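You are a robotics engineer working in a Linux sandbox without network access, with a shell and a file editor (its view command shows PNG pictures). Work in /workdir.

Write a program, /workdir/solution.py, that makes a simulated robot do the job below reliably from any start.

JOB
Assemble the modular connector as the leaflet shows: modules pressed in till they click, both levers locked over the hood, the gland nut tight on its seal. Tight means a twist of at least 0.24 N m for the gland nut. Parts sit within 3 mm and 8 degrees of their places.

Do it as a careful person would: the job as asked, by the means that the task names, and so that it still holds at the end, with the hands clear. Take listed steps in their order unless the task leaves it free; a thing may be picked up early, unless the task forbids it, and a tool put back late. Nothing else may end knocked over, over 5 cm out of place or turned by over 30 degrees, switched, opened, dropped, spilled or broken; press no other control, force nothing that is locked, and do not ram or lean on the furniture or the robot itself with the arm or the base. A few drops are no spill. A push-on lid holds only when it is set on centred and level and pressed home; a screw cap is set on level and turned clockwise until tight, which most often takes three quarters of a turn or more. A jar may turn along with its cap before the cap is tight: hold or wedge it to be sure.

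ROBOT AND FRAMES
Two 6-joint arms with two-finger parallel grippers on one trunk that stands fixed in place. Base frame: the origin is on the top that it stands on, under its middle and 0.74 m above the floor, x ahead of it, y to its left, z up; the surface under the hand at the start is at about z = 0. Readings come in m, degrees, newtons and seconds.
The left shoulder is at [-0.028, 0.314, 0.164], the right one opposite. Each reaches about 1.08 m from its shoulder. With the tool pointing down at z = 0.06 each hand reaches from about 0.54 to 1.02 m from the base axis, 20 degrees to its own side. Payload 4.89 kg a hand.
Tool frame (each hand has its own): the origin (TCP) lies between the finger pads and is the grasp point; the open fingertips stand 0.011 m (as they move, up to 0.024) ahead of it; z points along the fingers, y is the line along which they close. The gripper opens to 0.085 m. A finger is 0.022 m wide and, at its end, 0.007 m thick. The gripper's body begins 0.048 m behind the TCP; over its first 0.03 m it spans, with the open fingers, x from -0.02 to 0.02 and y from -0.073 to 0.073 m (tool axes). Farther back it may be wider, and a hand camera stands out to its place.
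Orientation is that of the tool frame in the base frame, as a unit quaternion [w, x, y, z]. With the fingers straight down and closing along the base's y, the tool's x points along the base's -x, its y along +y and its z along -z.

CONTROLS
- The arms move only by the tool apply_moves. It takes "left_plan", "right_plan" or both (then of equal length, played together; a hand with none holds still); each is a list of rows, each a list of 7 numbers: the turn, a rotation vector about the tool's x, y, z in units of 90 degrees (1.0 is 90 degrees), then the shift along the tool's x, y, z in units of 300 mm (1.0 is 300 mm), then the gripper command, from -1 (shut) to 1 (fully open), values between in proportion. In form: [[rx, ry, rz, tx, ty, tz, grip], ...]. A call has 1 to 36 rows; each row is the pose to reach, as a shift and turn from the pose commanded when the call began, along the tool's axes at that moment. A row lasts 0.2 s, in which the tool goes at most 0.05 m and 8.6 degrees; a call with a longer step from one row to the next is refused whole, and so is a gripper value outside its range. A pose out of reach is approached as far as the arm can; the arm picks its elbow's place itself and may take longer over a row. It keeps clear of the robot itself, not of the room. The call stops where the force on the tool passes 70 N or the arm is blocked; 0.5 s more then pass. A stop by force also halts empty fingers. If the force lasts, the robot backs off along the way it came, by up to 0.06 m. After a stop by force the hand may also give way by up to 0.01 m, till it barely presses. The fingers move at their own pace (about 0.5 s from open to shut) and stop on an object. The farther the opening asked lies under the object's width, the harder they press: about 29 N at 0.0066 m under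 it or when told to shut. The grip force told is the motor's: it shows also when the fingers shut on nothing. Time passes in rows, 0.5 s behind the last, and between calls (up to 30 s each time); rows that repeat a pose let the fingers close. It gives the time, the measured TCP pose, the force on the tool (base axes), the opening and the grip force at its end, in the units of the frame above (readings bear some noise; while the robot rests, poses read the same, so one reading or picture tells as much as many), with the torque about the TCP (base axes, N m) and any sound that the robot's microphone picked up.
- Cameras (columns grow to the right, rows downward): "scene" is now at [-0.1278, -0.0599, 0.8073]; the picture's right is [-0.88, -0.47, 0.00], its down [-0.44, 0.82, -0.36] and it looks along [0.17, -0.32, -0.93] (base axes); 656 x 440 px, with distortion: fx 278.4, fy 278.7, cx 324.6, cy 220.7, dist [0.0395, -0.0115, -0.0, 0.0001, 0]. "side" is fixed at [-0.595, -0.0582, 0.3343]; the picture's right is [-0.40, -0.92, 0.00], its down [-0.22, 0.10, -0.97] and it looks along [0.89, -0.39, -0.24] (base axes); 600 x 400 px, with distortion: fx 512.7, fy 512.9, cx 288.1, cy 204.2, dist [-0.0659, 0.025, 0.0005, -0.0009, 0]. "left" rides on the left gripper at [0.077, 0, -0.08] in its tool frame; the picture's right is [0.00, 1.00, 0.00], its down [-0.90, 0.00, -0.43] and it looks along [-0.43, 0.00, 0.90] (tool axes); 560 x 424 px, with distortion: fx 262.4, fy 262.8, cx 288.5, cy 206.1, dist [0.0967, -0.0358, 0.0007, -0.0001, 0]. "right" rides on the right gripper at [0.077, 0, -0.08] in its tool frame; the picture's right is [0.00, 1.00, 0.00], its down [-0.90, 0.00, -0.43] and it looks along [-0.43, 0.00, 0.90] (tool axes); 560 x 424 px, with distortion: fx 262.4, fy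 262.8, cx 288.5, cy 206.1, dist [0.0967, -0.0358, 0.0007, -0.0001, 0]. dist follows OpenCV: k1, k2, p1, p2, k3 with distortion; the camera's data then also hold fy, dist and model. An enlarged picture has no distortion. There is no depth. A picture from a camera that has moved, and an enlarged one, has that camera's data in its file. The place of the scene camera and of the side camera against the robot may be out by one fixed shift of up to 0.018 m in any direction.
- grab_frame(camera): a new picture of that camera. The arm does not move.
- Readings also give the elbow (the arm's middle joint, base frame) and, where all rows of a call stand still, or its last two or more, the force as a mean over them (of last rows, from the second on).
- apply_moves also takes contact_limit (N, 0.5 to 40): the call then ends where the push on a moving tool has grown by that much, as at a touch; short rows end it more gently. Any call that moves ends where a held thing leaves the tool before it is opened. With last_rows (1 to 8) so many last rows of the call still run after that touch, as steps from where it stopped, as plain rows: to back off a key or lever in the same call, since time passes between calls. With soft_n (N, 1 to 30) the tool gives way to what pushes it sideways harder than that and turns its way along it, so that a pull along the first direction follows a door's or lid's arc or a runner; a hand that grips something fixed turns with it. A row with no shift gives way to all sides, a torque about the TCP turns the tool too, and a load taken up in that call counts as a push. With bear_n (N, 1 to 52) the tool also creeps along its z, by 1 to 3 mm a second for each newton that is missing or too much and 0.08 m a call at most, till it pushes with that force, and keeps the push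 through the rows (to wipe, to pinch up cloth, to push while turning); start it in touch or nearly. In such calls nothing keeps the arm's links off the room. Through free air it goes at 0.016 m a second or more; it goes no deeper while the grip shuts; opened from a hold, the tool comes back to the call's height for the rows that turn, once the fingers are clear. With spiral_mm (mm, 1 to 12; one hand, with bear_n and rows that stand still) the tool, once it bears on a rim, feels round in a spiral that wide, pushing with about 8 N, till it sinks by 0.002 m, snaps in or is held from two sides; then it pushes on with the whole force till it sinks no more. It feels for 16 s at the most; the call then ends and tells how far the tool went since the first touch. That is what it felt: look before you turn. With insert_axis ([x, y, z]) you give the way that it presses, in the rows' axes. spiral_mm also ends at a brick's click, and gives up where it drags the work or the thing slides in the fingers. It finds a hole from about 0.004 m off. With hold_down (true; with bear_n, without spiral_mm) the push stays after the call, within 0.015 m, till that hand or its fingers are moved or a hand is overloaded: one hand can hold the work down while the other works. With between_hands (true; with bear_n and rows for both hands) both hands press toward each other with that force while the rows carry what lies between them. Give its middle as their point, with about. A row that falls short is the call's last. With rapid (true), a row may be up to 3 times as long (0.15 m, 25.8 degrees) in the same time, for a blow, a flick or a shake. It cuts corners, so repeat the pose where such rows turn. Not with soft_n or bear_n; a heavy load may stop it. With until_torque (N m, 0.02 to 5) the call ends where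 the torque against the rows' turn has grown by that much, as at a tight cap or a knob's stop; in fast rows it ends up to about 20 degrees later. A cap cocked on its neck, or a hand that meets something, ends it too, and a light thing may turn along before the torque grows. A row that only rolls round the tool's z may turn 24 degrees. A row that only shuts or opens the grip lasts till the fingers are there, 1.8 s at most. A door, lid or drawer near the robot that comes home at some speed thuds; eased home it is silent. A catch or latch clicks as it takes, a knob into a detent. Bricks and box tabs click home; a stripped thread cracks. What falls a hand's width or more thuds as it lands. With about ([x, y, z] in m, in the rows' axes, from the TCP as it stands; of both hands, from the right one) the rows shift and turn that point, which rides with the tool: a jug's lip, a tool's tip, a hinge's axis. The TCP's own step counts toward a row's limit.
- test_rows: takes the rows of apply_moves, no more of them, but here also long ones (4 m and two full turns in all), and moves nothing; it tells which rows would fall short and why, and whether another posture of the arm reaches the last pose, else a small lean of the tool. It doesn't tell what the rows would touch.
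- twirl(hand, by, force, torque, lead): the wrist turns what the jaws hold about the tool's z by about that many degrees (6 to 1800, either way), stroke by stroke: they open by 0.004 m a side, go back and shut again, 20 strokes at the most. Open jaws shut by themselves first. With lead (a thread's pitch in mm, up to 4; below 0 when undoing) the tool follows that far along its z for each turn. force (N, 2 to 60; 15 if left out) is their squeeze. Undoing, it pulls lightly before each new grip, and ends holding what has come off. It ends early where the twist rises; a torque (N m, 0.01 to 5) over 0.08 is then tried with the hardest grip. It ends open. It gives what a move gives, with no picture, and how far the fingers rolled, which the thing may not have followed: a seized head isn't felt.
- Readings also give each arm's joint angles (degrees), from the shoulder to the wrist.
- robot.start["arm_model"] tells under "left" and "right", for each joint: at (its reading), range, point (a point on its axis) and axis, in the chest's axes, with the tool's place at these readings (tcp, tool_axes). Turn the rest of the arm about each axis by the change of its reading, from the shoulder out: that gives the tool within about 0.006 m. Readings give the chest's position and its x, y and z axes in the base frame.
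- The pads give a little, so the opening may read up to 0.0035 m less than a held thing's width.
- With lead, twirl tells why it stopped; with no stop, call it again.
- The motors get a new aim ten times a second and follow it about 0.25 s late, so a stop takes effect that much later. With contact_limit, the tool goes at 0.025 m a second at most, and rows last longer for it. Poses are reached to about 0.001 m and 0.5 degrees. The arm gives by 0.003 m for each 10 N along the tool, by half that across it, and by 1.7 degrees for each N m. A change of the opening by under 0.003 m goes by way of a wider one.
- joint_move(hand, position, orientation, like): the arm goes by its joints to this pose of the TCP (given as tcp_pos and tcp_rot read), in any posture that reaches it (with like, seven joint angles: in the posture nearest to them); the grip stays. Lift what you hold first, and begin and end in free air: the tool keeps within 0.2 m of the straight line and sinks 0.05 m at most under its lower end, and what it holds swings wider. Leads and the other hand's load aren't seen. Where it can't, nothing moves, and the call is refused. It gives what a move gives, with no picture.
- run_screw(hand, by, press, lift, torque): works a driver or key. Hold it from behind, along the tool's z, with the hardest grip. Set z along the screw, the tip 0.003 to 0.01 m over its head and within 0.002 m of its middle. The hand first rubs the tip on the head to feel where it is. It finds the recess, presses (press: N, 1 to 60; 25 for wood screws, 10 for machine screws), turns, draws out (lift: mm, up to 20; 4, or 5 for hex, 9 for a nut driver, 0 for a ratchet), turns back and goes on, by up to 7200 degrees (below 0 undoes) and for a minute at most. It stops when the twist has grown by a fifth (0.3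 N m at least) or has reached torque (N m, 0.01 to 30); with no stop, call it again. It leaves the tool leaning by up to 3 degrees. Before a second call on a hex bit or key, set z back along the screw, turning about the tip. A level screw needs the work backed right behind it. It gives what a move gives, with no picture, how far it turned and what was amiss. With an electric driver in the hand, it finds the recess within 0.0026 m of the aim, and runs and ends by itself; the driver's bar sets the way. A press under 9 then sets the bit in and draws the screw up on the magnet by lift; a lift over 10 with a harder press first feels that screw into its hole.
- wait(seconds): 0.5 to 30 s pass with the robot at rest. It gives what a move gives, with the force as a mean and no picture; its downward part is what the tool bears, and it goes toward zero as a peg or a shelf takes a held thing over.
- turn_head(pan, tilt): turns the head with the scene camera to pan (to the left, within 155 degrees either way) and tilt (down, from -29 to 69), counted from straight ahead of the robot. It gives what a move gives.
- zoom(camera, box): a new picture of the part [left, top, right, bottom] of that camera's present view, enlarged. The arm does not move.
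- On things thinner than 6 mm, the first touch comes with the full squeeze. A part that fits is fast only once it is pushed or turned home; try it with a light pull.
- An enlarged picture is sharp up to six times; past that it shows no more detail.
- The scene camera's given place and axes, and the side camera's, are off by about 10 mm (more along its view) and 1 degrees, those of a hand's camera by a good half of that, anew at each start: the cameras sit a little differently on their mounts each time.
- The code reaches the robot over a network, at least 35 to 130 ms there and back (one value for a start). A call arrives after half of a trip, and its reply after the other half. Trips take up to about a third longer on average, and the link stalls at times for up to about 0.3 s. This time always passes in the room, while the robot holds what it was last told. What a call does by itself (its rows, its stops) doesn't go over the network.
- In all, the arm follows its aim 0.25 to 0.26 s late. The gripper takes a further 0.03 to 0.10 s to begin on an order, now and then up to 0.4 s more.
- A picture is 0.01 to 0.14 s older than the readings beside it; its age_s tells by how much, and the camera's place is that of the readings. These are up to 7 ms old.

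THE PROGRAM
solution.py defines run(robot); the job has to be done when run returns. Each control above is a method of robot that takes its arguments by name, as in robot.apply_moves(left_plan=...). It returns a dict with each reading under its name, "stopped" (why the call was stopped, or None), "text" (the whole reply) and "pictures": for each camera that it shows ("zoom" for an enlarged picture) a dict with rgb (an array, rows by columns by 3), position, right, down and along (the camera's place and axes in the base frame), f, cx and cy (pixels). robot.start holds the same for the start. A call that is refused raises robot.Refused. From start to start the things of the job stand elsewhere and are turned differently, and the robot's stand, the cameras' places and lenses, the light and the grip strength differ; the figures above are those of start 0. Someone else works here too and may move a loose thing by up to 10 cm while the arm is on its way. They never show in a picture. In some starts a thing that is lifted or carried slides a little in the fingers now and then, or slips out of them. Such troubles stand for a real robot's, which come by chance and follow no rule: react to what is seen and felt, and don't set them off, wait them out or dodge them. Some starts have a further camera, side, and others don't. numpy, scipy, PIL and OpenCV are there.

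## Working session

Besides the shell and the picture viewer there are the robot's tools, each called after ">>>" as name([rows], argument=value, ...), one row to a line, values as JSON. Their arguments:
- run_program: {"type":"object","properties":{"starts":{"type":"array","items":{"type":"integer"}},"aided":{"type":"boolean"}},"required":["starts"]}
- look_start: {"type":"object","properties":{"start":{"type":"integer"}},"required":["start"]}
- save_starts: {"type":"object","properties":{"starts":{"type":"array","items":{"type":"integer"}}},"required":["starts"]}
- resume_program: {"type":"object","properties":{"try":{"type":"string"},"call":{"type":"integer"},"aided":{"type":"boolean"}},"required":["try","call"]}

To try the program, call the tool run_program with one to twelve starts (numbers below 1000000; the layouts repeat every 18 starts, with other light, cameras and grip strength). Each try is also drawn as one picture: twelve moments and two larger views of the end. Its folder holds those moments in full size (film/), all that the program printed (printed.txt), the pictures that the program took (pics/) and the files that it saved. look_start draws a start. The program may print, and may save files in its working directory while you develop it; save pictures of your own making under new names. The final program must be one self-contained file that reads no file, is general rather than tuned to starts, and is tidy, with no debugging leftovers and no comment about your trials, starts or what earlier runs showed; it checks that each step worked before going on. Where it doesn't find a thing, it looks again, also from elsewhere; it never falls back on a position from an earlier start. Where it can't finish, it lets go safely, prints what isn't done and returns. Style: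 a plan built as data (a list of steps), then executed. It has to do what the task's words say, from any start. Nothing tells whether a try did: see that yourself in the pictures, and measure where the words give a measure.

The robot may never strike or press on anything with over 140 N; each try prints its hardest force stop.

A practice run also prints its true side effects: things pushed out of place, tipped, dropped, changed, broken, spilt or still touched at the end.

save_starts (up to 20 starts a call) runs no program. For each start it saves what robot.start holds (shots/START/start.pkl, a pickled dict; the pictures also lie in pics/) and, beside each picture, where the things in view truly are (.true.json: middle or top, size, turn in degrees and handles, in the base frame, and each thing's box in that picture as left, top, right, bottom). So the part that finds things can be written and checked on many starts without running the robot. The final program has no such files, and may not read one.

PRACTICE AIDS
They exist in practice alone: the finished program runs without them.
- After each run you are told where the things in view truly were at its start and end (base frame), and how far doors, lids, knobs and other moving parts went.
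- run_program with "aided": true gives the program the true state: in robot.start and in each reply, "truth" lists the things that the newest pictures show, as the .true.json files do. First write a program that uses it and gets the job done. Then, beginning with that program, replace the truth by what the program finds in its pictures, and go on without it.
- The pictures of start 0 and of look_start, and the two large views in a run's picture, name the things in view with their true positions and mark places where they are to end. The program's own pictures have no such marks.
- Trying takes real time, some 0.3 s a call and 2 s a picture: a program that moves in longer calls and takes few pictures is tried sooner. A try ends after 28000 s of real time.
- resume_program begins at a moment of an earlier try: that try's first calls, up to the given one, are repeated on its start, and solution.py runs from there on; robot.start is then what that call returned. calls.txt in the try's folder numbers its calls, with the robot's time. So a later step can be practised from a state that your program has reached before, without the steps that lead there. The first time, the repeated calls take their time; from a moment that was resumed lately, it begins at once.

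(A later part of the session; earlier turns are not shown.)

```bash
cd /workdir; ls; wc -l src/*.py; cat src/00_head.py src/10_space.py src/20_things.py
```

```text
__pycache__
build.sh
dev
drops.sh
pics
runs
shots
solution.py
src
start0
tmp
   87 src/00_head.py
  179 src/10_space.py
  177 src/20_things.py
  250 src/30_arm.py
  306 src/40_vision.py
   92 src/50_looking.py
  245 src/55_finding.py
  186 src/60_handling.py
  205 src/70_steps.py
   92 src/90_run.py
 1819 total
"""Assemble the modular connector: four modules, hood, two levers, gland seal, gland nut.

Lengths are in metres unless a table says mm, angles in degrees, poses are 4x4 matrices.
"""
import itertools
from dataclasses import dataclass, field, replace
from functools import cached_property

import cv2
import numpy as np
from scipy.spatial import ConvexHull
from scipy.spatial.transform import Rotation

MM = 0.001
X, Y, Z = np.eye(3)


class Setback(Exception):
    """A step did not work out; it may be tried again."""


# ---------------------------------------------------------------- poses

def shift(x=0.0, y=0.0, z=0.0):
    offset = np.stack(np.broadcast_arrays(x, y, z), -1)
    pose = np.tile(np.eye(4), offset.shape[:-1] + (1, 1))
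    pose[..., :3, 3] = offset
    return pose


def turn(axis, degrees=1.0):
    vector = np.radians(np.asarray(degrees, float)[..., None] * axis)
    pose = np.tile(np.eye(4), vector.shape[:-1] + (1, 1))
    pose[..., :3, :3] = Rotation.from_rotvec(vector.reshape(-1, 3)).as_matrix().reshape(vector.shape + (3,))
    return pose


def nudge(step):
    """The pose of a small step: three shifts in mm and a rotation vector in degrees."""
    step = np.asarray(step, float)
    pose = turn(step[..., 3:])
    pose[..., :3, 3] = step[..., :3] * MM
    return pose


def inv(pose):
    return np.linalg.inv(pose)


def carry(pose, points):
    """Points of a frame, expressed in the frame that its pose is given in."""
    return points @ np.swapaxes(pose[..., :3, :3], -1, -2) + pose[..., None, :3, 3]


def norm(vectors):
    return np.linalg.norm(vectors, axis=-1)


def unit(vectors):
    return vectors / np.maximum(norm(vectors), 1e-12)[..., None]


def rotvec(pose):
    return np.degrees(Rotation.from_matrix(pose[..., :3, :3]).as_rotvec())


def gap(a, b):
    """Distance and angle between two poses."""
    step = inv(a) @ b
    return norm(step[..., :3, 3]), norm(rotvec(step))


def blend(a, b, share):
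    """Poses on the straight way from a to b."""
    step = inv(a) @ b
    return a @ nudge(np.multiply.outer(share, np.r_[step[:3, 3] / MM, rotvec(step)]))


def tilt_of(pose):
    return np.degrees(np.arccos(np.clip(pose[..., 2, 2], -1, 1)))


def yaw_of(pose):
    return np.degrees(np.arctan2(pose[..., 1, 0], pose[..., 0, 0]))


DOWN = turn(Y, 180)


# ---------------------------------------------------------------- solids and the robot's shape

AMPLE = 0.05
BEVELS = unit(np.array([d for d in itertools.product((-1, 0, 1), repeat=3) if any(d)]))


@dataclass
class Solid:
    """A convex body: its corners, and planes around it as outward normal and offset."""
    corners: np.ndarray
    planes: np.ndarray

    def at(self, pose, pad=0.0):
        """The solid at a pose, grown sideways by the pad."""
        planes = self.planes @ inv(pose)
        planes[:, 3] -= pad * norm(planes[:, :2])
        return Solid(carry(pose, self.corners), planes)

    def distance(self, points):
        return (self.planes[:, :3] @ points.T + self.planes[:, 3:]).max(0)

    def hides(self, points, eye):
        """Whether the solid stands between each point and the eye."""
        over = points @ self.planes[:, :3].T + self.planes[:, 3] + 0.3 * MM
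        rate = (eye - points) @ self.planes[:, :3].T + 1e-12
        cross = -over / rate
        return np.where(rate < 0, cross, 0).max(-1).clip(0) < np.where(rate > 0, cross, 1).min(-1).clip(None, 1)


def solid(*outlines):
    corners = np.vstack(outlines)
    normals = np.unique(np.vstack([ConvexHull(corners).equations[:, :3], BEVELS]).round(5), axis=0)
    return Solid(corners, np.c_[normals, -(corners @ normals.T).max(0)])


def slab(x0, x1, y0, y1, *heights):
    """The corners of a rectangle at each height, given in mm."""
    return np.array([(x, y, z) for z in heights for x, y in ((x0, y0), (x1, y0), (x1, y1), (x0, y1))]) * MM


def ring(radius, *heights, sides=24):
    """The corners of a regular polygon at each height, given in mm."""
    angles = (np.arange(sides) + 0.5) * 2 * np.pi / sides
    return np.array([(radius * np.cos(a), radius * np.sin(a), z) for z in heights for a in angles]) * MM


def beads(start, end, radius, count):
    """Spheres in a row, given in mm: one line of x, y, z, radius for each."""
    return np.c_[np.linspace(start, end, count), np.full(count, radius)] * MM


def clearance(solids, centres, radii=0.0):
    """The least distance from a set of spheres to any of the solids, up to AMPLE."""
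    points = centres.reshape(-1, 3)
    x, y, z = points.T.copy()
    sizes = np.broadcast_to(radii, centres.shape[:-1]).ravel()
    distances = sizes + AMPLE
    for body in solids:
        low, high = body.corners.min(0), body.corners.max(0)
        outside = np.max([low[0] - x, x - high[0], low[1] - y, y - high[1], low[2] - z, z - high[2]], 0)
        near = np.flatnonzero(outside < distances + 0.01)
        distances[near] = np.minimum(distances[near], body.distance(points[near]))
    return (distances - sizes).reshape(centres.shape[:-1]).min(-1)


def joined(groups):
    """Several groups of spheres, each as centres and radii, as one."""
    return np.concatenate([c for c, _ in groups], -2), np.concatenate([r for _, r in groups])


def spacing(centres, radii, other_centres, other_radii):
    """The least distance between two sets of spheres."""
    def lifted(points, order):
        columns = [(points ** 2).sum(-1, keepdims=True), np.ones_like(points[..., :1])][::order]
        return np.concatenate([points * (1 if order > 0 else -2), *columns], -1, dtype=np.float32)

    distances = np.sqrt(abs(lifted(centres, 1) @ np.swapaxes(lifted(other_centres, -1), -1, -2)))
    distances -= np.add.outer(radii, other_radii, dtype=np.float32)
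    return distances.min((-1, -2))


MAST = [solid(ring(48, 0, 85)),
        solid(slab(-112, 79, -27, 27, 80, 116)),
        solid(ring(19, 100), ring(19, 850) - 0.153 * X),
        solid(ring(100, 780, 950) - 0.15 * X)]

UPPER_ARM, FOREARM, WRIST_OFFSET, WRIST_LINK, TOOL_LENGTH = 0.425, 0.392, 0.134, 0.1, 0.242
LINK_SPHERES = [
    np.vstack([beads([0, 0, -150], [0, 0, -120], 76, 2), beads([0, 0, -80], [0, 0, 20], 64, 4),
               beads([0, 45, 0], [0, 160, 0], 63, 4)]),
    np.vstack([beads([0, 138, 50], [0, 138, 375], 60, 2), beads([0, 138, 100], [0, 138, 325], 48, 6),
               beads([0, 160, 425], [0, 10, 425], 63, 5)]),
    np.vstack([beads([0, 7, 55], [0, 7, 55], 50, 1), beads([0, 7, 105], [0, 7, 350], 42, 7)]),
    np.vstack([beads([0, -150, 0], [0, 20, 0], 44, 6), beads([-22, 0, 0], [60, 0, 0], 44, 3)]),
    np.vstack([beads([0, 0, -262], [0, 0, -112], 43, 6), beads([0, 0, -100], [0, 0, -100], 40, 1),
               beads([80, -12, -90], [80, 12, -90], 22, 2), beads([55, 0, -108], [55, 0, -108], 12, 1),
               beads([-45, 0, -108], [-45, 0, -82], 20, 2)]),
]


def fingertip(width):
    """How far the fingertips stand ahead of the TCP at an opening."""
    return np.sqrt(0.0572 ** 2 - (width / 2 - 0.006) ** 2) - 0.0332


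def finger_spheres(width):
    """Both fingers with their linkage, in the tool's frame."""
    finger = np.vstack(
        [beads([-10, y, -1], [10, y, -1], 1, 3) for y in (1, 6.5)]
        + [beads([-7.5, 4, z], [7.5, 4, z], 4.5, 2) for z in (-10, -19)]
        + [beads([-7, y, z], [7, y, z], 8, 2) for y, z in ((7, -29), (14, -39), (24, -50))]
        + [beads([-12, 7, -47], [12, 7, -47], 8, 2)])
    finger += [0, width / 2, fingertip(width), 0]
    knuckles = beads([-12, 20, -70], [12, 20, -70], 10, 2), beads([0, 56, -74], [0, 56, -74], 16, 1)
    finger = np.vstack([finger, *knuckles])
    return np.vstack([finger, finger * [1, -1, 1, 1]])


class Chain:
    """Kinematics of one arm, elbow up.

    A stance is the swing of the shoulder, the reach and the height of the wrist, and the
    pitch, roll and spin of the tool. A straight line between stances is a smooth move.
    """

    def __init__(self, model, chest):
        self.base = np.add(chest, model["point"][0])
        self.side = np.sign(model["axis"][0][2])
        self.mirror = np.diag([1, self.side, 1, 1])
        self.root = shift(*self.base) @ self.mirror

    def stance(self, pose):
        wrist = inv(self.root) @ pose @ self.mirror @ shift(z=-TOOL_LENGTH)
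        x, y, height = np.moveaxis(wrist[..., :3, 3], -1, 0)
        reach = np.sqrt(np.maximum(x ** 2 + y ** 2 - WRIST_OFFSET ** 2, 0))
        swing = (np.degrees(np.arctan2(y, x) - np.arctan2(WRIST_OFFSET, reach)) + 180) % 360 - 180
        wrist = turn(Z, -swing) @ wrist
        pitch = np.degrees(np.arctan2(-wrist[..., 0, 2], -wrist[..., 2, 2]))
        roll = np.degrees(np.arcsin(np.clip(wrist[..., 1, 2], -1, 1)))
        spin = yaw_of(DOWN @ turn(X, -roll) @ turn(Y, -pitch) @ wrist)
        return np.stack([swing, reach, height, pitch, roll, spin], -1)

    @staticmethod
    def bends(stance):
        """The angles of the shoulder and the elbow."""
        pitch = np.radians(stance[..., 3])
        out, up = stance[..., 1] - WRIST_LINK * np.cos(pitch), stance[..., 2] + WRIST_LINK * np.sin(pitch)
        cosine = (out ** 2 + up ** 2 - UPPER_ARM ** 2 - FOREARM ** 2) / (2 * UPPER_ARM * FOREARM)
        elbow = np.arccos(np.clip(cosine, -1, 1))
        shoulder = np.arctan2(out, up) - np.arctan2(FOREARM * np.sin(elbow), UPPER_ARM + FOREARM * np.cos(elbow))
        return np.degrees(shoulder), np.degrees(elbow)

    def within_range(self, stance):
        """Inside the joints' limits and away from singular postures."""
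        swing, reach, _, pitch, roll, spin = np.moveaxis(stance, -1, 0)
        shoulder, elbow = self.bends(stance)
        return ((abs(swing) < 166) & (reach > 0.1) & (abs(shoulder) < 88) & (elbow > 18) & (elbow < 158)
                & (abs(pitch) < 95) & (abs(roll) < 66) & (abs(spin) < 171))

    def frames(self, stance):
        """Poses of the shoulder, upper arm, forearm, wrist and tool."""
        swing, _, _, pitch, roll, spin = np.moveaxis(stance, -1, 0)
        lift, elbow = self.bends(stance)
        shoulder = self.root @ turn(Z, swing)
        upper = shoulder @ turn(Y, lift)
        fore = upper @ shift(z=UPPER_ARM) @ turn(Y, elbow)
        wrist = fore @ shift(0, WRIST_OFFSET, FOREARM) @ turn(Y, pitch - lift - elbow)
        tool = wrist @ shift(x=WRIST_LINK) @ turn(X, roll) @ DOWN @ turn(Z, spin) @ shift(z=TOOL_LENGTH)
        return shoulder, upper, fore, wrist, tool @ self.mirror

    def pose(self, stance):
        return self.frames(stance)[-1]

    def links(self, stance):
        """Centres and radii of the spheres of each link."""
        return [(carry(frame, spheres[:, :3]), spheres[:, 3])
                for frame, spheres in zip(self.frames(stance), LINK_SPHERES)]


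# ---------------------------------------------------------------- the things of the job

@dataclass
class Grip:
    """Two opposite faces to pinch: the turn that brings y across them, their distance and height."""
    yaw: float
    width: float
    height: float
    depth: float

    def hold(self, lean=0.0, depth=None):
        """The tool's pose in the part's frame, with the fingertips that deep past the pinch point."""
        depth = self.depth if depth is None else depth
        return (shift(z=self.height) @ turn(Z, self.yaw) @ turn(Y, lean) @ DOWN
                @ shift(z=depth - fingertip(self.width)))


class Edges:
    """Points along the edges of convex solids and flat marks, each with the two faces that meet there."""

    def __init__(self, solids, marks, interval, bevel=0.0, most=1000):
        lines = []
        for corners in solids:
            hull = ConvexHull(corners)
            for face, (triangle, neighbours) in enumerate(zip(hull.simplices, hull.neighbors)):
                lines += [(*corners[np.delete(triangle, k)], *hull.equations[[face, other], :3])
                          for k, other in enumerate(neighbours)
                          if other > face and hull.equations[face, :3] @ hull.equations[other, :3] < 0.999]
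        for mark in marks:
            normal = unit(np.cross(mark[1] - mark[0], mark[2] - mark[1]))
            lines += [(a, b, normal, normal) for a, b in zip(mark, np.roll(mark, -1, 0))]
        samples = []
        for a, b, left, right in lines:
            count = max(1, round(norm(b - a) / interval))
            samples += [(a + (b - a) * (k + 0.7) / (count + 0.4), unit(b - a), left, right) for k in range(count)]
        points, self.along, self.left, self.right = np.swapaxes(samples[::len(samples) // most + 1], 0, 1)
        cosine = (self.left * self.right).sum(1)
        self.marked, self.sharp = cosine > 0.9999, cosine < 0.7
        self.bevel = np.where(self.marked, 0, bevel)[:, None]
        self.points = points - self.bevel * (self.left + self.right) / (1 + cosine[:, None]).clip(0.5)

    def seen_from(self, eye):
        """The points, the way outward from each, and which are on the outline or on a crease in sight."""
        sight = eye - self.points
        left, right = (sight * self.left).sum(-1) > 0, (sight * self.right).sum(-1) > 0
        outward, middle = unit(np.cross(sight, self.along)), unit(self.left + self.right)
        outward *= np.sign((outward * middle).sum(-1, keepdims=True))
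        points = self.points + self.bevel * np.where((left != right)[..., None], outward, middle)
        return points, outward, left != right, left & right & (self.sharp | self.marked)


@dataclass
class Shape:
    """A thing as it stands upright, with the origin under its middle."""
    solids: list
    marks: list = field(default_factory=list)     # flat outlines that show on it
    clutter: list = field(default_factory=list)   # room taken by details that are not modelled
    twins: np.ndarray = field(default_factory=lambda: shift()[None])   # turns that leave it the same
    rests: tuple = (shift(),)                     # the ways in which it can lie
    grips: tuple = ()                             # the first one serves to fit it
    core: np.ndarray = None                       # points that show its colour; all through it if not given
    mirrors: np.ndarray = None                    # their normals, if it mirrors the table where it does not face up
    label: np.ndarray = ()                        # points on its yellow label
    bevel: float = 0.0

    def __post_init__(self):
        self.corners = np.vstack([body.corners for body in self.solids + self.clutter])
        self.centre = (self.corners.min(0) + self.corners.max(0)) / 2
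        self.radius = norm(self.corners - self.centre).max()
        self.step = float(np.clip(self.radius / 12, 0.003, 0.024))
        outlines = [body.corners for body in self.solids]
        self.edges = Edges(outlines, self.marks, self.radius / 14, self.bevel)
        self.rough_edges = Edges(outlines, self.marks, self.radius / 4, self.bevel, most=100)
        self.hull_edges = Edges([np.vstack(outlines)], [], self.radius / 3)
        if self.core is None:
            shares = np.random.default_rng(0).dirichlet(np.full(len(outlines[0]), 1.5 / len(outlines[0])), 30)
            self.core = 0.9 * shares @ outlines[0] + 0.1 * outlines[0].mean(0)

    def laid(self, pose):
        """The pose moved up or down so that the thing touches the table."""
        return shift(z=-carry(pose, self.corners)[..., 2].min(-1)) @ pose


HALF_TURNS = turn(Z, [0, 180])
TUMBLES = shift(), turn(Y, 90), turn(X, 90), turn(Y, 180)

HOUSING = Shape(
    solids=[solid(slab(-94.5, 94.5, -59.4, 59.4, 0, 9.2))],
    marks=[slab(-72.5, -27.5, -52.5, -37.5, 10.2), slab(-46.9, 46.9, -21.4, 21.4, 39.6)],
    clutter=[solid(slab(-77, 77, -29, 29, 10, 30)), solid(slab(-42, 42, -17.5, 17.5, 10, 47))]
    + [solid(slab(25, 72, 25, 29, 30), slab(48, 60, 25, 29, 54)).at(shift(y=y) @ half)
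       for half, y in zip(HALF_TURNS[[0, 0, 1, 1]], (0, -0.054, 0, 0.054))],
    label=slab(-66, -34, -48, -42, 10))
PAGE = shift(0, -0.0965, 0.001) @ turn(X, 60.5)
LEAFLET = Shape(
    solids=[solid(slab(-210, 210, 0, 304, -1, 0)).at(PAGE), solid(slab(-210, 210, -94, 96.5, 0, 2))],
    marks=[carry(PAGE, slab(82, 192, 11, 81, 0))],
    clutter=[solid(slab(-209, 209, -93, 96, 2), slab(-209, 209, 52, 54, 260))],
    core=carry(PAGE, np.array([(x, y, 0) for x in range(-190, 191, 38) for y in (20, 70, 120)]) * MM))
BOARD = Shape(
    solids=[solid(slab(-88, 88, -34, 34, 0, 8))],
    clutter=[solid(slab(-80, 80, -14, 14, 8, 18))],
    twins=HALF_TURNS)
MODULE = Shape(
    solids=[solid(slab(-7.3, 7.3, -15, 15, 0, 42))],
    twins=HALF_TURNS, rests=TUMBLES[:3], bevel=0.001,
    grips=(Grip(0, 0.030, 0.027, -0.002), Grip(90, 0.0146, 0.027, -0.002)))
END_FOR_END = shift(z=0.042) @ DOWN
CONTACTS = {"grey": (3, [0], [-9, 0, 9]), "orange": (1.15, [-3, 3], range(-10, 11, 4)),      # radius, xs, ys in mm
            "green": (4.4, [0], [-7, 7]), "blue": (2.1, [0], [-9, 0, 9])}
CLOSE_UPS = {colour + " module": replace(MODULE, marks=[ring(radius, 42.2, sides=12) + (x * MM, y * MM, 0)
                                                        for x in xs for y in ys])
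             for colour, (radius, xs, ys) in CONTACTS.items()}
HOOD = Shape(
    solids=[solid(slab(-47.4, 47.4, -21.5, 21.5, 0, 34.5), slab(-33.6, 33.6, -19.5, 19.5, 56)),
            solid(ring(17, 56, 60.5, sides=6)), solid(ring(12.4, 60.5, 74.1))],
    marks=[ring(9.2, 74.1)],
    clutter=[solid(slab(x - 3, x + 3, -27.5, 27.5, 7, 13)) for x in (-29, 29)],
    twins=HALF_TURNS, rests=(shift(), turn(X, 97)),
    grips=(Grip(0, 0.043, 0.030, 0.008), Grip(90, 0.0246, 0.067, 0.005)))
SEAL = Shape(
    solids=[solid(ring(8, 0, 21))],
    marks=[ring(4.9, 21), ring(4.9, 0)[::-1]],
    twins=np.concatenate([end @ turn(Z, np.arange(0, 360, 15)) for end in (shift(), shift(z=0.021) @ DOWN)]),
    rests=TUMBLES[:2],
    grips=(Grip(0, 0.016, 0.014, 0.002),))
SIXTHS = turn(Z, np.arange(0, 360, 60))
NUT_FACES = [(shift(z=0.0226), 11), (DOWN, 12), *[(flat, 5) for flat in SIXTHS @ shift(0.015, 0, 0.007) @ turn(Y, 90)]]
NUT = Shape(
    solids=[solid(ring(17.3, 0, 14, sides=6)), solid(ring(14.6, 14, 22.6))],
    marks=[ring(6.4, 22.6), ring(12.5, 0)[::-1]],
    core=np.vstack([carry(face, ring(radius, 0, sides=12)) for face, radius in NUT_FACES]),
    mirrors=np.repeat([face[:3, 2] for face, _ in NUT_FACES], 12, 0),
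    twins=SIXTHS, rests=(shift(), turn(Y, 90), turn(Y, 180)),
    grips=(Grip(90, 0.030, 0.009, 0.005), Grip(0, 0.034, 0.008, 0.004)))


@dataclass(eq=False)
class Thing:
    name: str
    shape: Shape
    colour: str
    seats: np.ndarray = None    # its possible poses in the housing's frame
    rim: float = 0.0            # how high over its seat it begins to go in
    slack: float = 0.0          # how high over its seat it may stand when it is in but not pushed home
    aside: float = 0.0          # how far off its middle it is held, to spare its neighbour
    pose: np.ndarray = None
    doubt: float = 0.0          # how far the pose may be out
    fitted: np.ndarray = None   # its pose in the housing's frame, once it is in
    whereabouts: np.ndarray = None

    @property
    def centre(self):
        return carry(self.pose, self.shape.centre[None])[0]

    @property
    def close_up(self):
        """The thing as it looks from near by, where a module shows its contacts."""
        return replace(self, shape=CLOSE_UPS.get(self.name, self.shape))

    def solids(self):
        return [body.at(self.pose, self.doubt) for body in self.shape.solids + self.shape.clutter]


def things_of_the_job():
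    """The slots a to d run from the labelled end of the housing, as the leaflet shows."""
    slots = {"grey": -0.027, "orange": -0.009, "green": 0.009, "blue": 0.027}
    modules = [Thing(colour + " module", MODULE, colour, shift(x, 0, 0.024)[None], 0.023, 0.019, aside=0.004)
               for colour, x in slots.items()]
    all_round = turn(Z, np.arange(0, 360, 30))
    things = [Thing("leaflet", LEAFLET, "grey"), Thing("housing", HOUSING, "grey"), Thing("board", BOARD, "grey"),
              Thing("hood", HOOD, "grey", shift(z=0.040)[None], 0.026, 0.0055), *modules[::-1],
              Thing("seal", SEAL, "red", shift(z=0.101) @ all_round, 0.013, 0.009),
              Thing("nut", NUT, "grey", shift(z=0.107) @ all_round, 0.015, 0.0055)]
    return {thing.name: thing for thing in things}
```

```bash
cd /workdir; cat src/30_arm.py
```

```text
# ---------------------------------------------------------------- moving an arm

OPEN = 0.085
CRUISE = 0.085      # on its way, nothing of the hand or its load comes lower than this
LEEWAY = 0.012      # spare room kept on the way
GIVE = np.array([0.2, 0.2, 0.5]) * MM     # how far the arm yields to each newton
PARKED = np.array([-160, 0.40, 0.42, 0, 0, 0])
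EFFORT = np.array([0.008, 1, 1, 0.005, 0.005, 0.003])     # weighs the parts of a stance against each other


def way_in(goal):
    """Poses from a hover down to the goal: half along the tool at first, straight down at last."""
    slant = Z - goal[..., :3, 2]
    slant = slant / np.maximum(slant[..., 2:], 0.5)
    rise = np.multiply.outer(np.clip(CRUISE + 0.05 - goal[..., 2, 3], 0.05, CRUISE), [1, 0.7, 0.4, 0.2, 0])
    offset = (rise - rise[..., 3:4]).clip(0)[..., None] * slant[..., None, :]
    return shift(offset[..., 0], offset[..., 1], rise) @ goal[..., None, :, :]


def eased(rows):
    """Shares of a move that takes so many rows at full speed, starting and ending gently."""
    steps = np.array([0.3, 0.65] * int(rows > 2) + [1] * int(np.ceil(rows) - 1) + [0.65, 0.3, 0.08, 0.01])
    return np.cumsum(steps) / steps.sum()


class Arm:
    def __init__(self, cell, name):
        self.cell, self.name = cell, name
        self.chain = Chain(cell.readings["arm_model"][name], cell.readings["chest position"])
        self.camera = Camera(name, cell.readings["pictures"][name])
        self.aim, self.aim_variance = self.pose, 4.0
        self.opening = min(self.width, OPEN)
        self.load, self.hold = None, None     # the part in the fingers, and the tool's pose in its frame
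        self.hover = None                     # where the last journey ended
        self.trail = []                       # the stances by which it came from its parking place
        self.snags = []                       # poses at which it was held up

    def reading(self, what):
        return self.cell.readings[f"{self.name}_{what}"]

    @property
    def pose(self):
        w, x, y, z = self.reading("tcp_rot")
        pose = shift(*self.reading("tcp_pos"))
        pose[:3, :3] = Rotation.from_quat([x, y, z, w]).as_matrix()
        return pose

    @property
    def stance(self):
        return self.chain.stance(self.pose)

    @property
    def width(self):
        return self.reading("grip_width")

    @property
    def force(self):
        return np.array(self.reading("contact_force"))

    @property
    def other(self):
        return next(arm for arm in self.cell.arms if arm is not self)

    # -- free space

    def room(self, stances, width, ignore=(), travelling=False):
        """The spare room around the arm in each stance; below zero the stance is ruled out."""
        stances = np.asarray(stances, float)
        valid = self.chain.within_range(stances)
        spare = np.full(valid.shape, -1.0)
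        if not valid.any():
            return spare
        hand = finger_spheres(width)
        if travelling and self.load:
            corners = carry(inv(self.hold), self.load.shape.corners[:16])
            hand = np.vstack([hand, np.c_[corners, np.full(len(corners), 0.002)]])
        links = self.chain.links(stances[valid]) + [(carry(self.chain.pose(stances[valid]), hand[:, :3]), hand[:, 3])]
        centres, radii = joined(links)
        moving = len(LINK_SPHERES[0])
        other = joined(self.other.chain.links(self.other.stance if travelling else PARKED))
        lowest = (centres[..., 2] - radii * 1.2)[..., moving:].min(-1)
        margins = [clearance(MAST, centres[:, moving:], radii[moving:]) - 0.007,
                   clearance(self.cell.solids(ignore), centres[:, 6:], radii[6:] + (radii[6:] * 0.2).clip(0, 0.004)),
                   spacing(centres, radii, *other) - 0.014,
                   spacing(*joined(links[3:]), *joined(links[:2])) - 0.014,
                   spacing(links[4][0][:, 4:], links[4][1][4:], *links[2]) - 0.014,
                   lowest - CRUISE + 0.02 if travelling else np.where(lowest > 0.0015, 1, -1)]
        spare[valid] = np.min(margins, 0)
        return spare

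    def room_for(self, goals, width, ignore=()):
        """The spare room on the way in to each goal."""
        spare = self.room(self.chain.stance(goals), width, ignore)
        hopeful = spare > 0
        if hopeful.any():
            spare[hopeful] = self.room_along(way_in(goals[hopeful]), width, ignore)
        return spare

    def room_along(self, poses, width, ignore=()):
        stances = self.chain.stance(poses)
        smooth = abs(np.diff(stances, axis=-2)).max((-1, -2)) < 45
        return np.where(smooth, self.room(stances, width, ignore).min(-1), -1)

    def effort(self, goals):
        """The cost of going to each goal; it is high where the arm was held up before."""
        snags = sum((distance < 0.12) & (angle < 12) for distance, angle in (gap(snag, goals) for snag in self.snags))
        return 0.2 * norm((self.chain.stance(goals) - self.stance) * EFFORT) + 1.5 * snags

    def route(self, goal, leeway=LEEWAY):
        """Stances that lead through free space to a goal stance, or None."""
        ends = np.array([self.stance, goal])
        slack = self.room(ends, self.width, travelling=True).clip(None, leeway) - 0.002
        places = self.chain.pose(ends)[:, :3, 3]

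        def passable(a, b):
            stances = np.linspace(a, b, int(self.rows_between(a, b) * 3) + 2)
            away = norm(self.chain.pose(stances)[:, None, :3, 3] - places)
            wanted = (np.where(away < 0.03, slack, slack.clip(-0.02)) + 0.08 * away).min(-1).clip(None, leeway)
            return (self.room(stances, self.width, travelling=True) >= wanted).all()

        if passable(*ends):
            return ends
        trees = [[ends[0]]], [[ends[1]]]
        for stance in self.stopovers(ends):
            reached = []
            for tree in trees:
                nearest = sorted(tree, key=lambda branch: norm((branch[-1] - stance) * EFFORT))[:2]
                branch = next((branch for branch in nearest if passable(branch[-1], stance)), None)
                if branch:
                    tree.append(branch + [stance])
                    reached.append(branch)
            if len(reached) == 2:
                way, rest = [ends[0]], reached[0][1:] + [stance] + reached[1][::-1]
                while rest:
                    far = next(k for k in reversed(range(len(rest))) if k == 0 or passable(way[-1], rest[k]))
                    way, rest = way + [rest[far]], rest[far + 1:]
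                return np.array(way)
        return self.route(goal, 0.002) if leeway == LEEWAY else None

    def stopovers(self, ends):
        """Free stances to try between two others: above them, ever farther afield, and back the way it came."""
        dice, count = np.random.default_rng(0), 200
        above = [np.minimum(ends * [1, 1, 1, lean, lean, 1] + [0, 0, lift, 0, 0, 0], [180, reach, 0.5, 90, 90, 180])
                 for lift, lean, reach in ((0.05, 1, 0.8), (0.05, 0, 0.4), (0.25, 0, 0.65))]
        shares = dice.uniform(-0.5, 1.5, (count, 1)).clip(0, 1)
        scatter = dice.normal(0, [25, 0.2, 0.2, 20, 20, 60], (count, 6)) * np.linspace(0.3, 1, count)[:, None]
        scatter[:, 2] = abs(scatter[:, 2])
        stances = np.vstack([*above, ends[0] + shares * (ends[1] - ends[0]) + scatter])
        return [*stances[self.room(stances, self.width, travelling=True) > LEEWAY][:70], *self.trail[::-1]]

    def rows_between(self, a, b):
        poses = self.chain.pose(np.linspace(a, b, 21))
        distance, angle = gap(poses[:-1], poses[1:])
        return 20 * max(distance.max() / 0.045, angle.max() / 8.2)

    def can_travel(self, goal):
        self.other.park()
        return self.route(self.chain.stance(goal)) is not None

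    # -- moves

    def play(self, poses, **options):
        """Go through the poses, one a row. Returns why the move was stopped, if it was."""
        poses = np.asarray(poses)
        while len(poses):
            count = min([36, len(poses), *np.flatnonzero(gap(self.aim, poses)[1] > 165)])
            steps, last = inv(self.aim) @ poses[:count], poses[count - 1]
            rows = np.c_[rotvec(steps) / 90, steps[:, :3, 3] / 0.3, np.full(count, 2 * self.opening / OPEN - 1)]
            stopped = self.cell.call("apply_moves", **{self.name + "_plan": rows.tolist()}, **options)["stopped"]
            distance, angle = np.minimum(gap(last, self.pose), np.multiply(gap(last, self.aim), 0.9))
            strayed = distance > 0.012 or angle > 4
            self.track(last, restart=bool(stopped) or strayed or "bear_n" in options)
            self.check_grip()
            if stopped and "left the tool" in stopped:     # also said of what shut fingers merely touched
                count = max(1, gap(self.aim, poses[:count])[0].argmin())
            elif stopped and options:
                return stopped
            elif stopped or strayed and "bear_n" not in options:
                raise self.held_up(stopped or "it fell short")
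            poses = poses[count:]
        return None

    def held_up(self, reason):
        self.snags.append(self.pose)
        return Setback(f"the {self.name} arm was held up: {reason}")

    def track(self, goal, restart):
        """Rows count from the commanded pose, which is not reported; it is filtered from the readings."""
        moved = gap(self.aim, goal)[0]
        if restart:
            self.aim, self.aim_variance = shift(*-self.force * GIVE) @ self.pose, 4.0
        elif norm(self.force) < 4 and moved > 0.003:
            variance = self.aim_variance + (3 * moved) ** 2
            gain = variance / (variance + 0.25)
            self.aim, self.aim_variance = blend(goal, self.pose, gain), variance * (1 - gain)
        else:
            self.aim = goal

    def check_grip(self):
        if self.load and self.width < min(grip.width for grip in self.load.shape.grips) - 0.008:
            lost, self.load = self.load, None
            lost.whereabouts = self.pose[:3, 3]
            raise Setback(f"the {lost.name} slipped out of the fingers")

    def glide(self, *goals, pace=0.03, **options):
        """Go in straight lines through the goals."""
        poses = []
        for a, b in zip((self.aim, *goals), goals):
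            distance, angle = gap(a, b)
            poses += list(blend(a, b, eased(max(distance / pace, angle / 8))))
        return self.play(poses, **options)

    def trim(self, goal):
        """Take up the last millimetre by which the hand has missed a goal."""
        miss = (goal - self.pose)[:3, 3]
        if norm(miss[:2]) > 0.3 * MM:
            self.play([shift(*miss[:2].clip(-0.002, 0.002)) @ self.aim] * 2)

    def travel(self, goal):
        stances = self.route(self.chain.stance(goal))
        if stances is None:
            raise Setback(f"the {self.name} arm has no free way")
        self.hover, self.trail = None, self.trail + list(stances[:-1].copy())
        stances[0] = self.chain.stance(self.aim)
        self.play(self.chain.pose(np.vstack([a + np.outer(eased(self.rows_between(a, b)), b - a)
                                             for a, b in zip(stances, stances[1:])])))
        self.hover = goal

    def set_opening(self, opening):
        if abs(opening - self.opening) > 0.001:
            self.opening = opening
            self.play([self.aim] * 2)

    def bear(self, force, rows, **options):
        return self.play([self.aim] * rows, bear_n=force, **options)

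    def release(self, margin=0.012):
        self.load = None
        self.set_opening(min(self.width + margin, OPEN))

    def rise(self):
        if self.hover is not None and (climb := (self.hover - self.aim)[:3, 3])[2] > 0.005:
            self.glide(shift(z=min(climb[2], 0.02)) @ self.aim, shift(*climb) @ self.aim)

    def park(self):
        if norm((self.stance - PARKED) * EFFORT) > 0.02:
            self.travel(self.chain.pose(PARKED))
        self.trail = []
```

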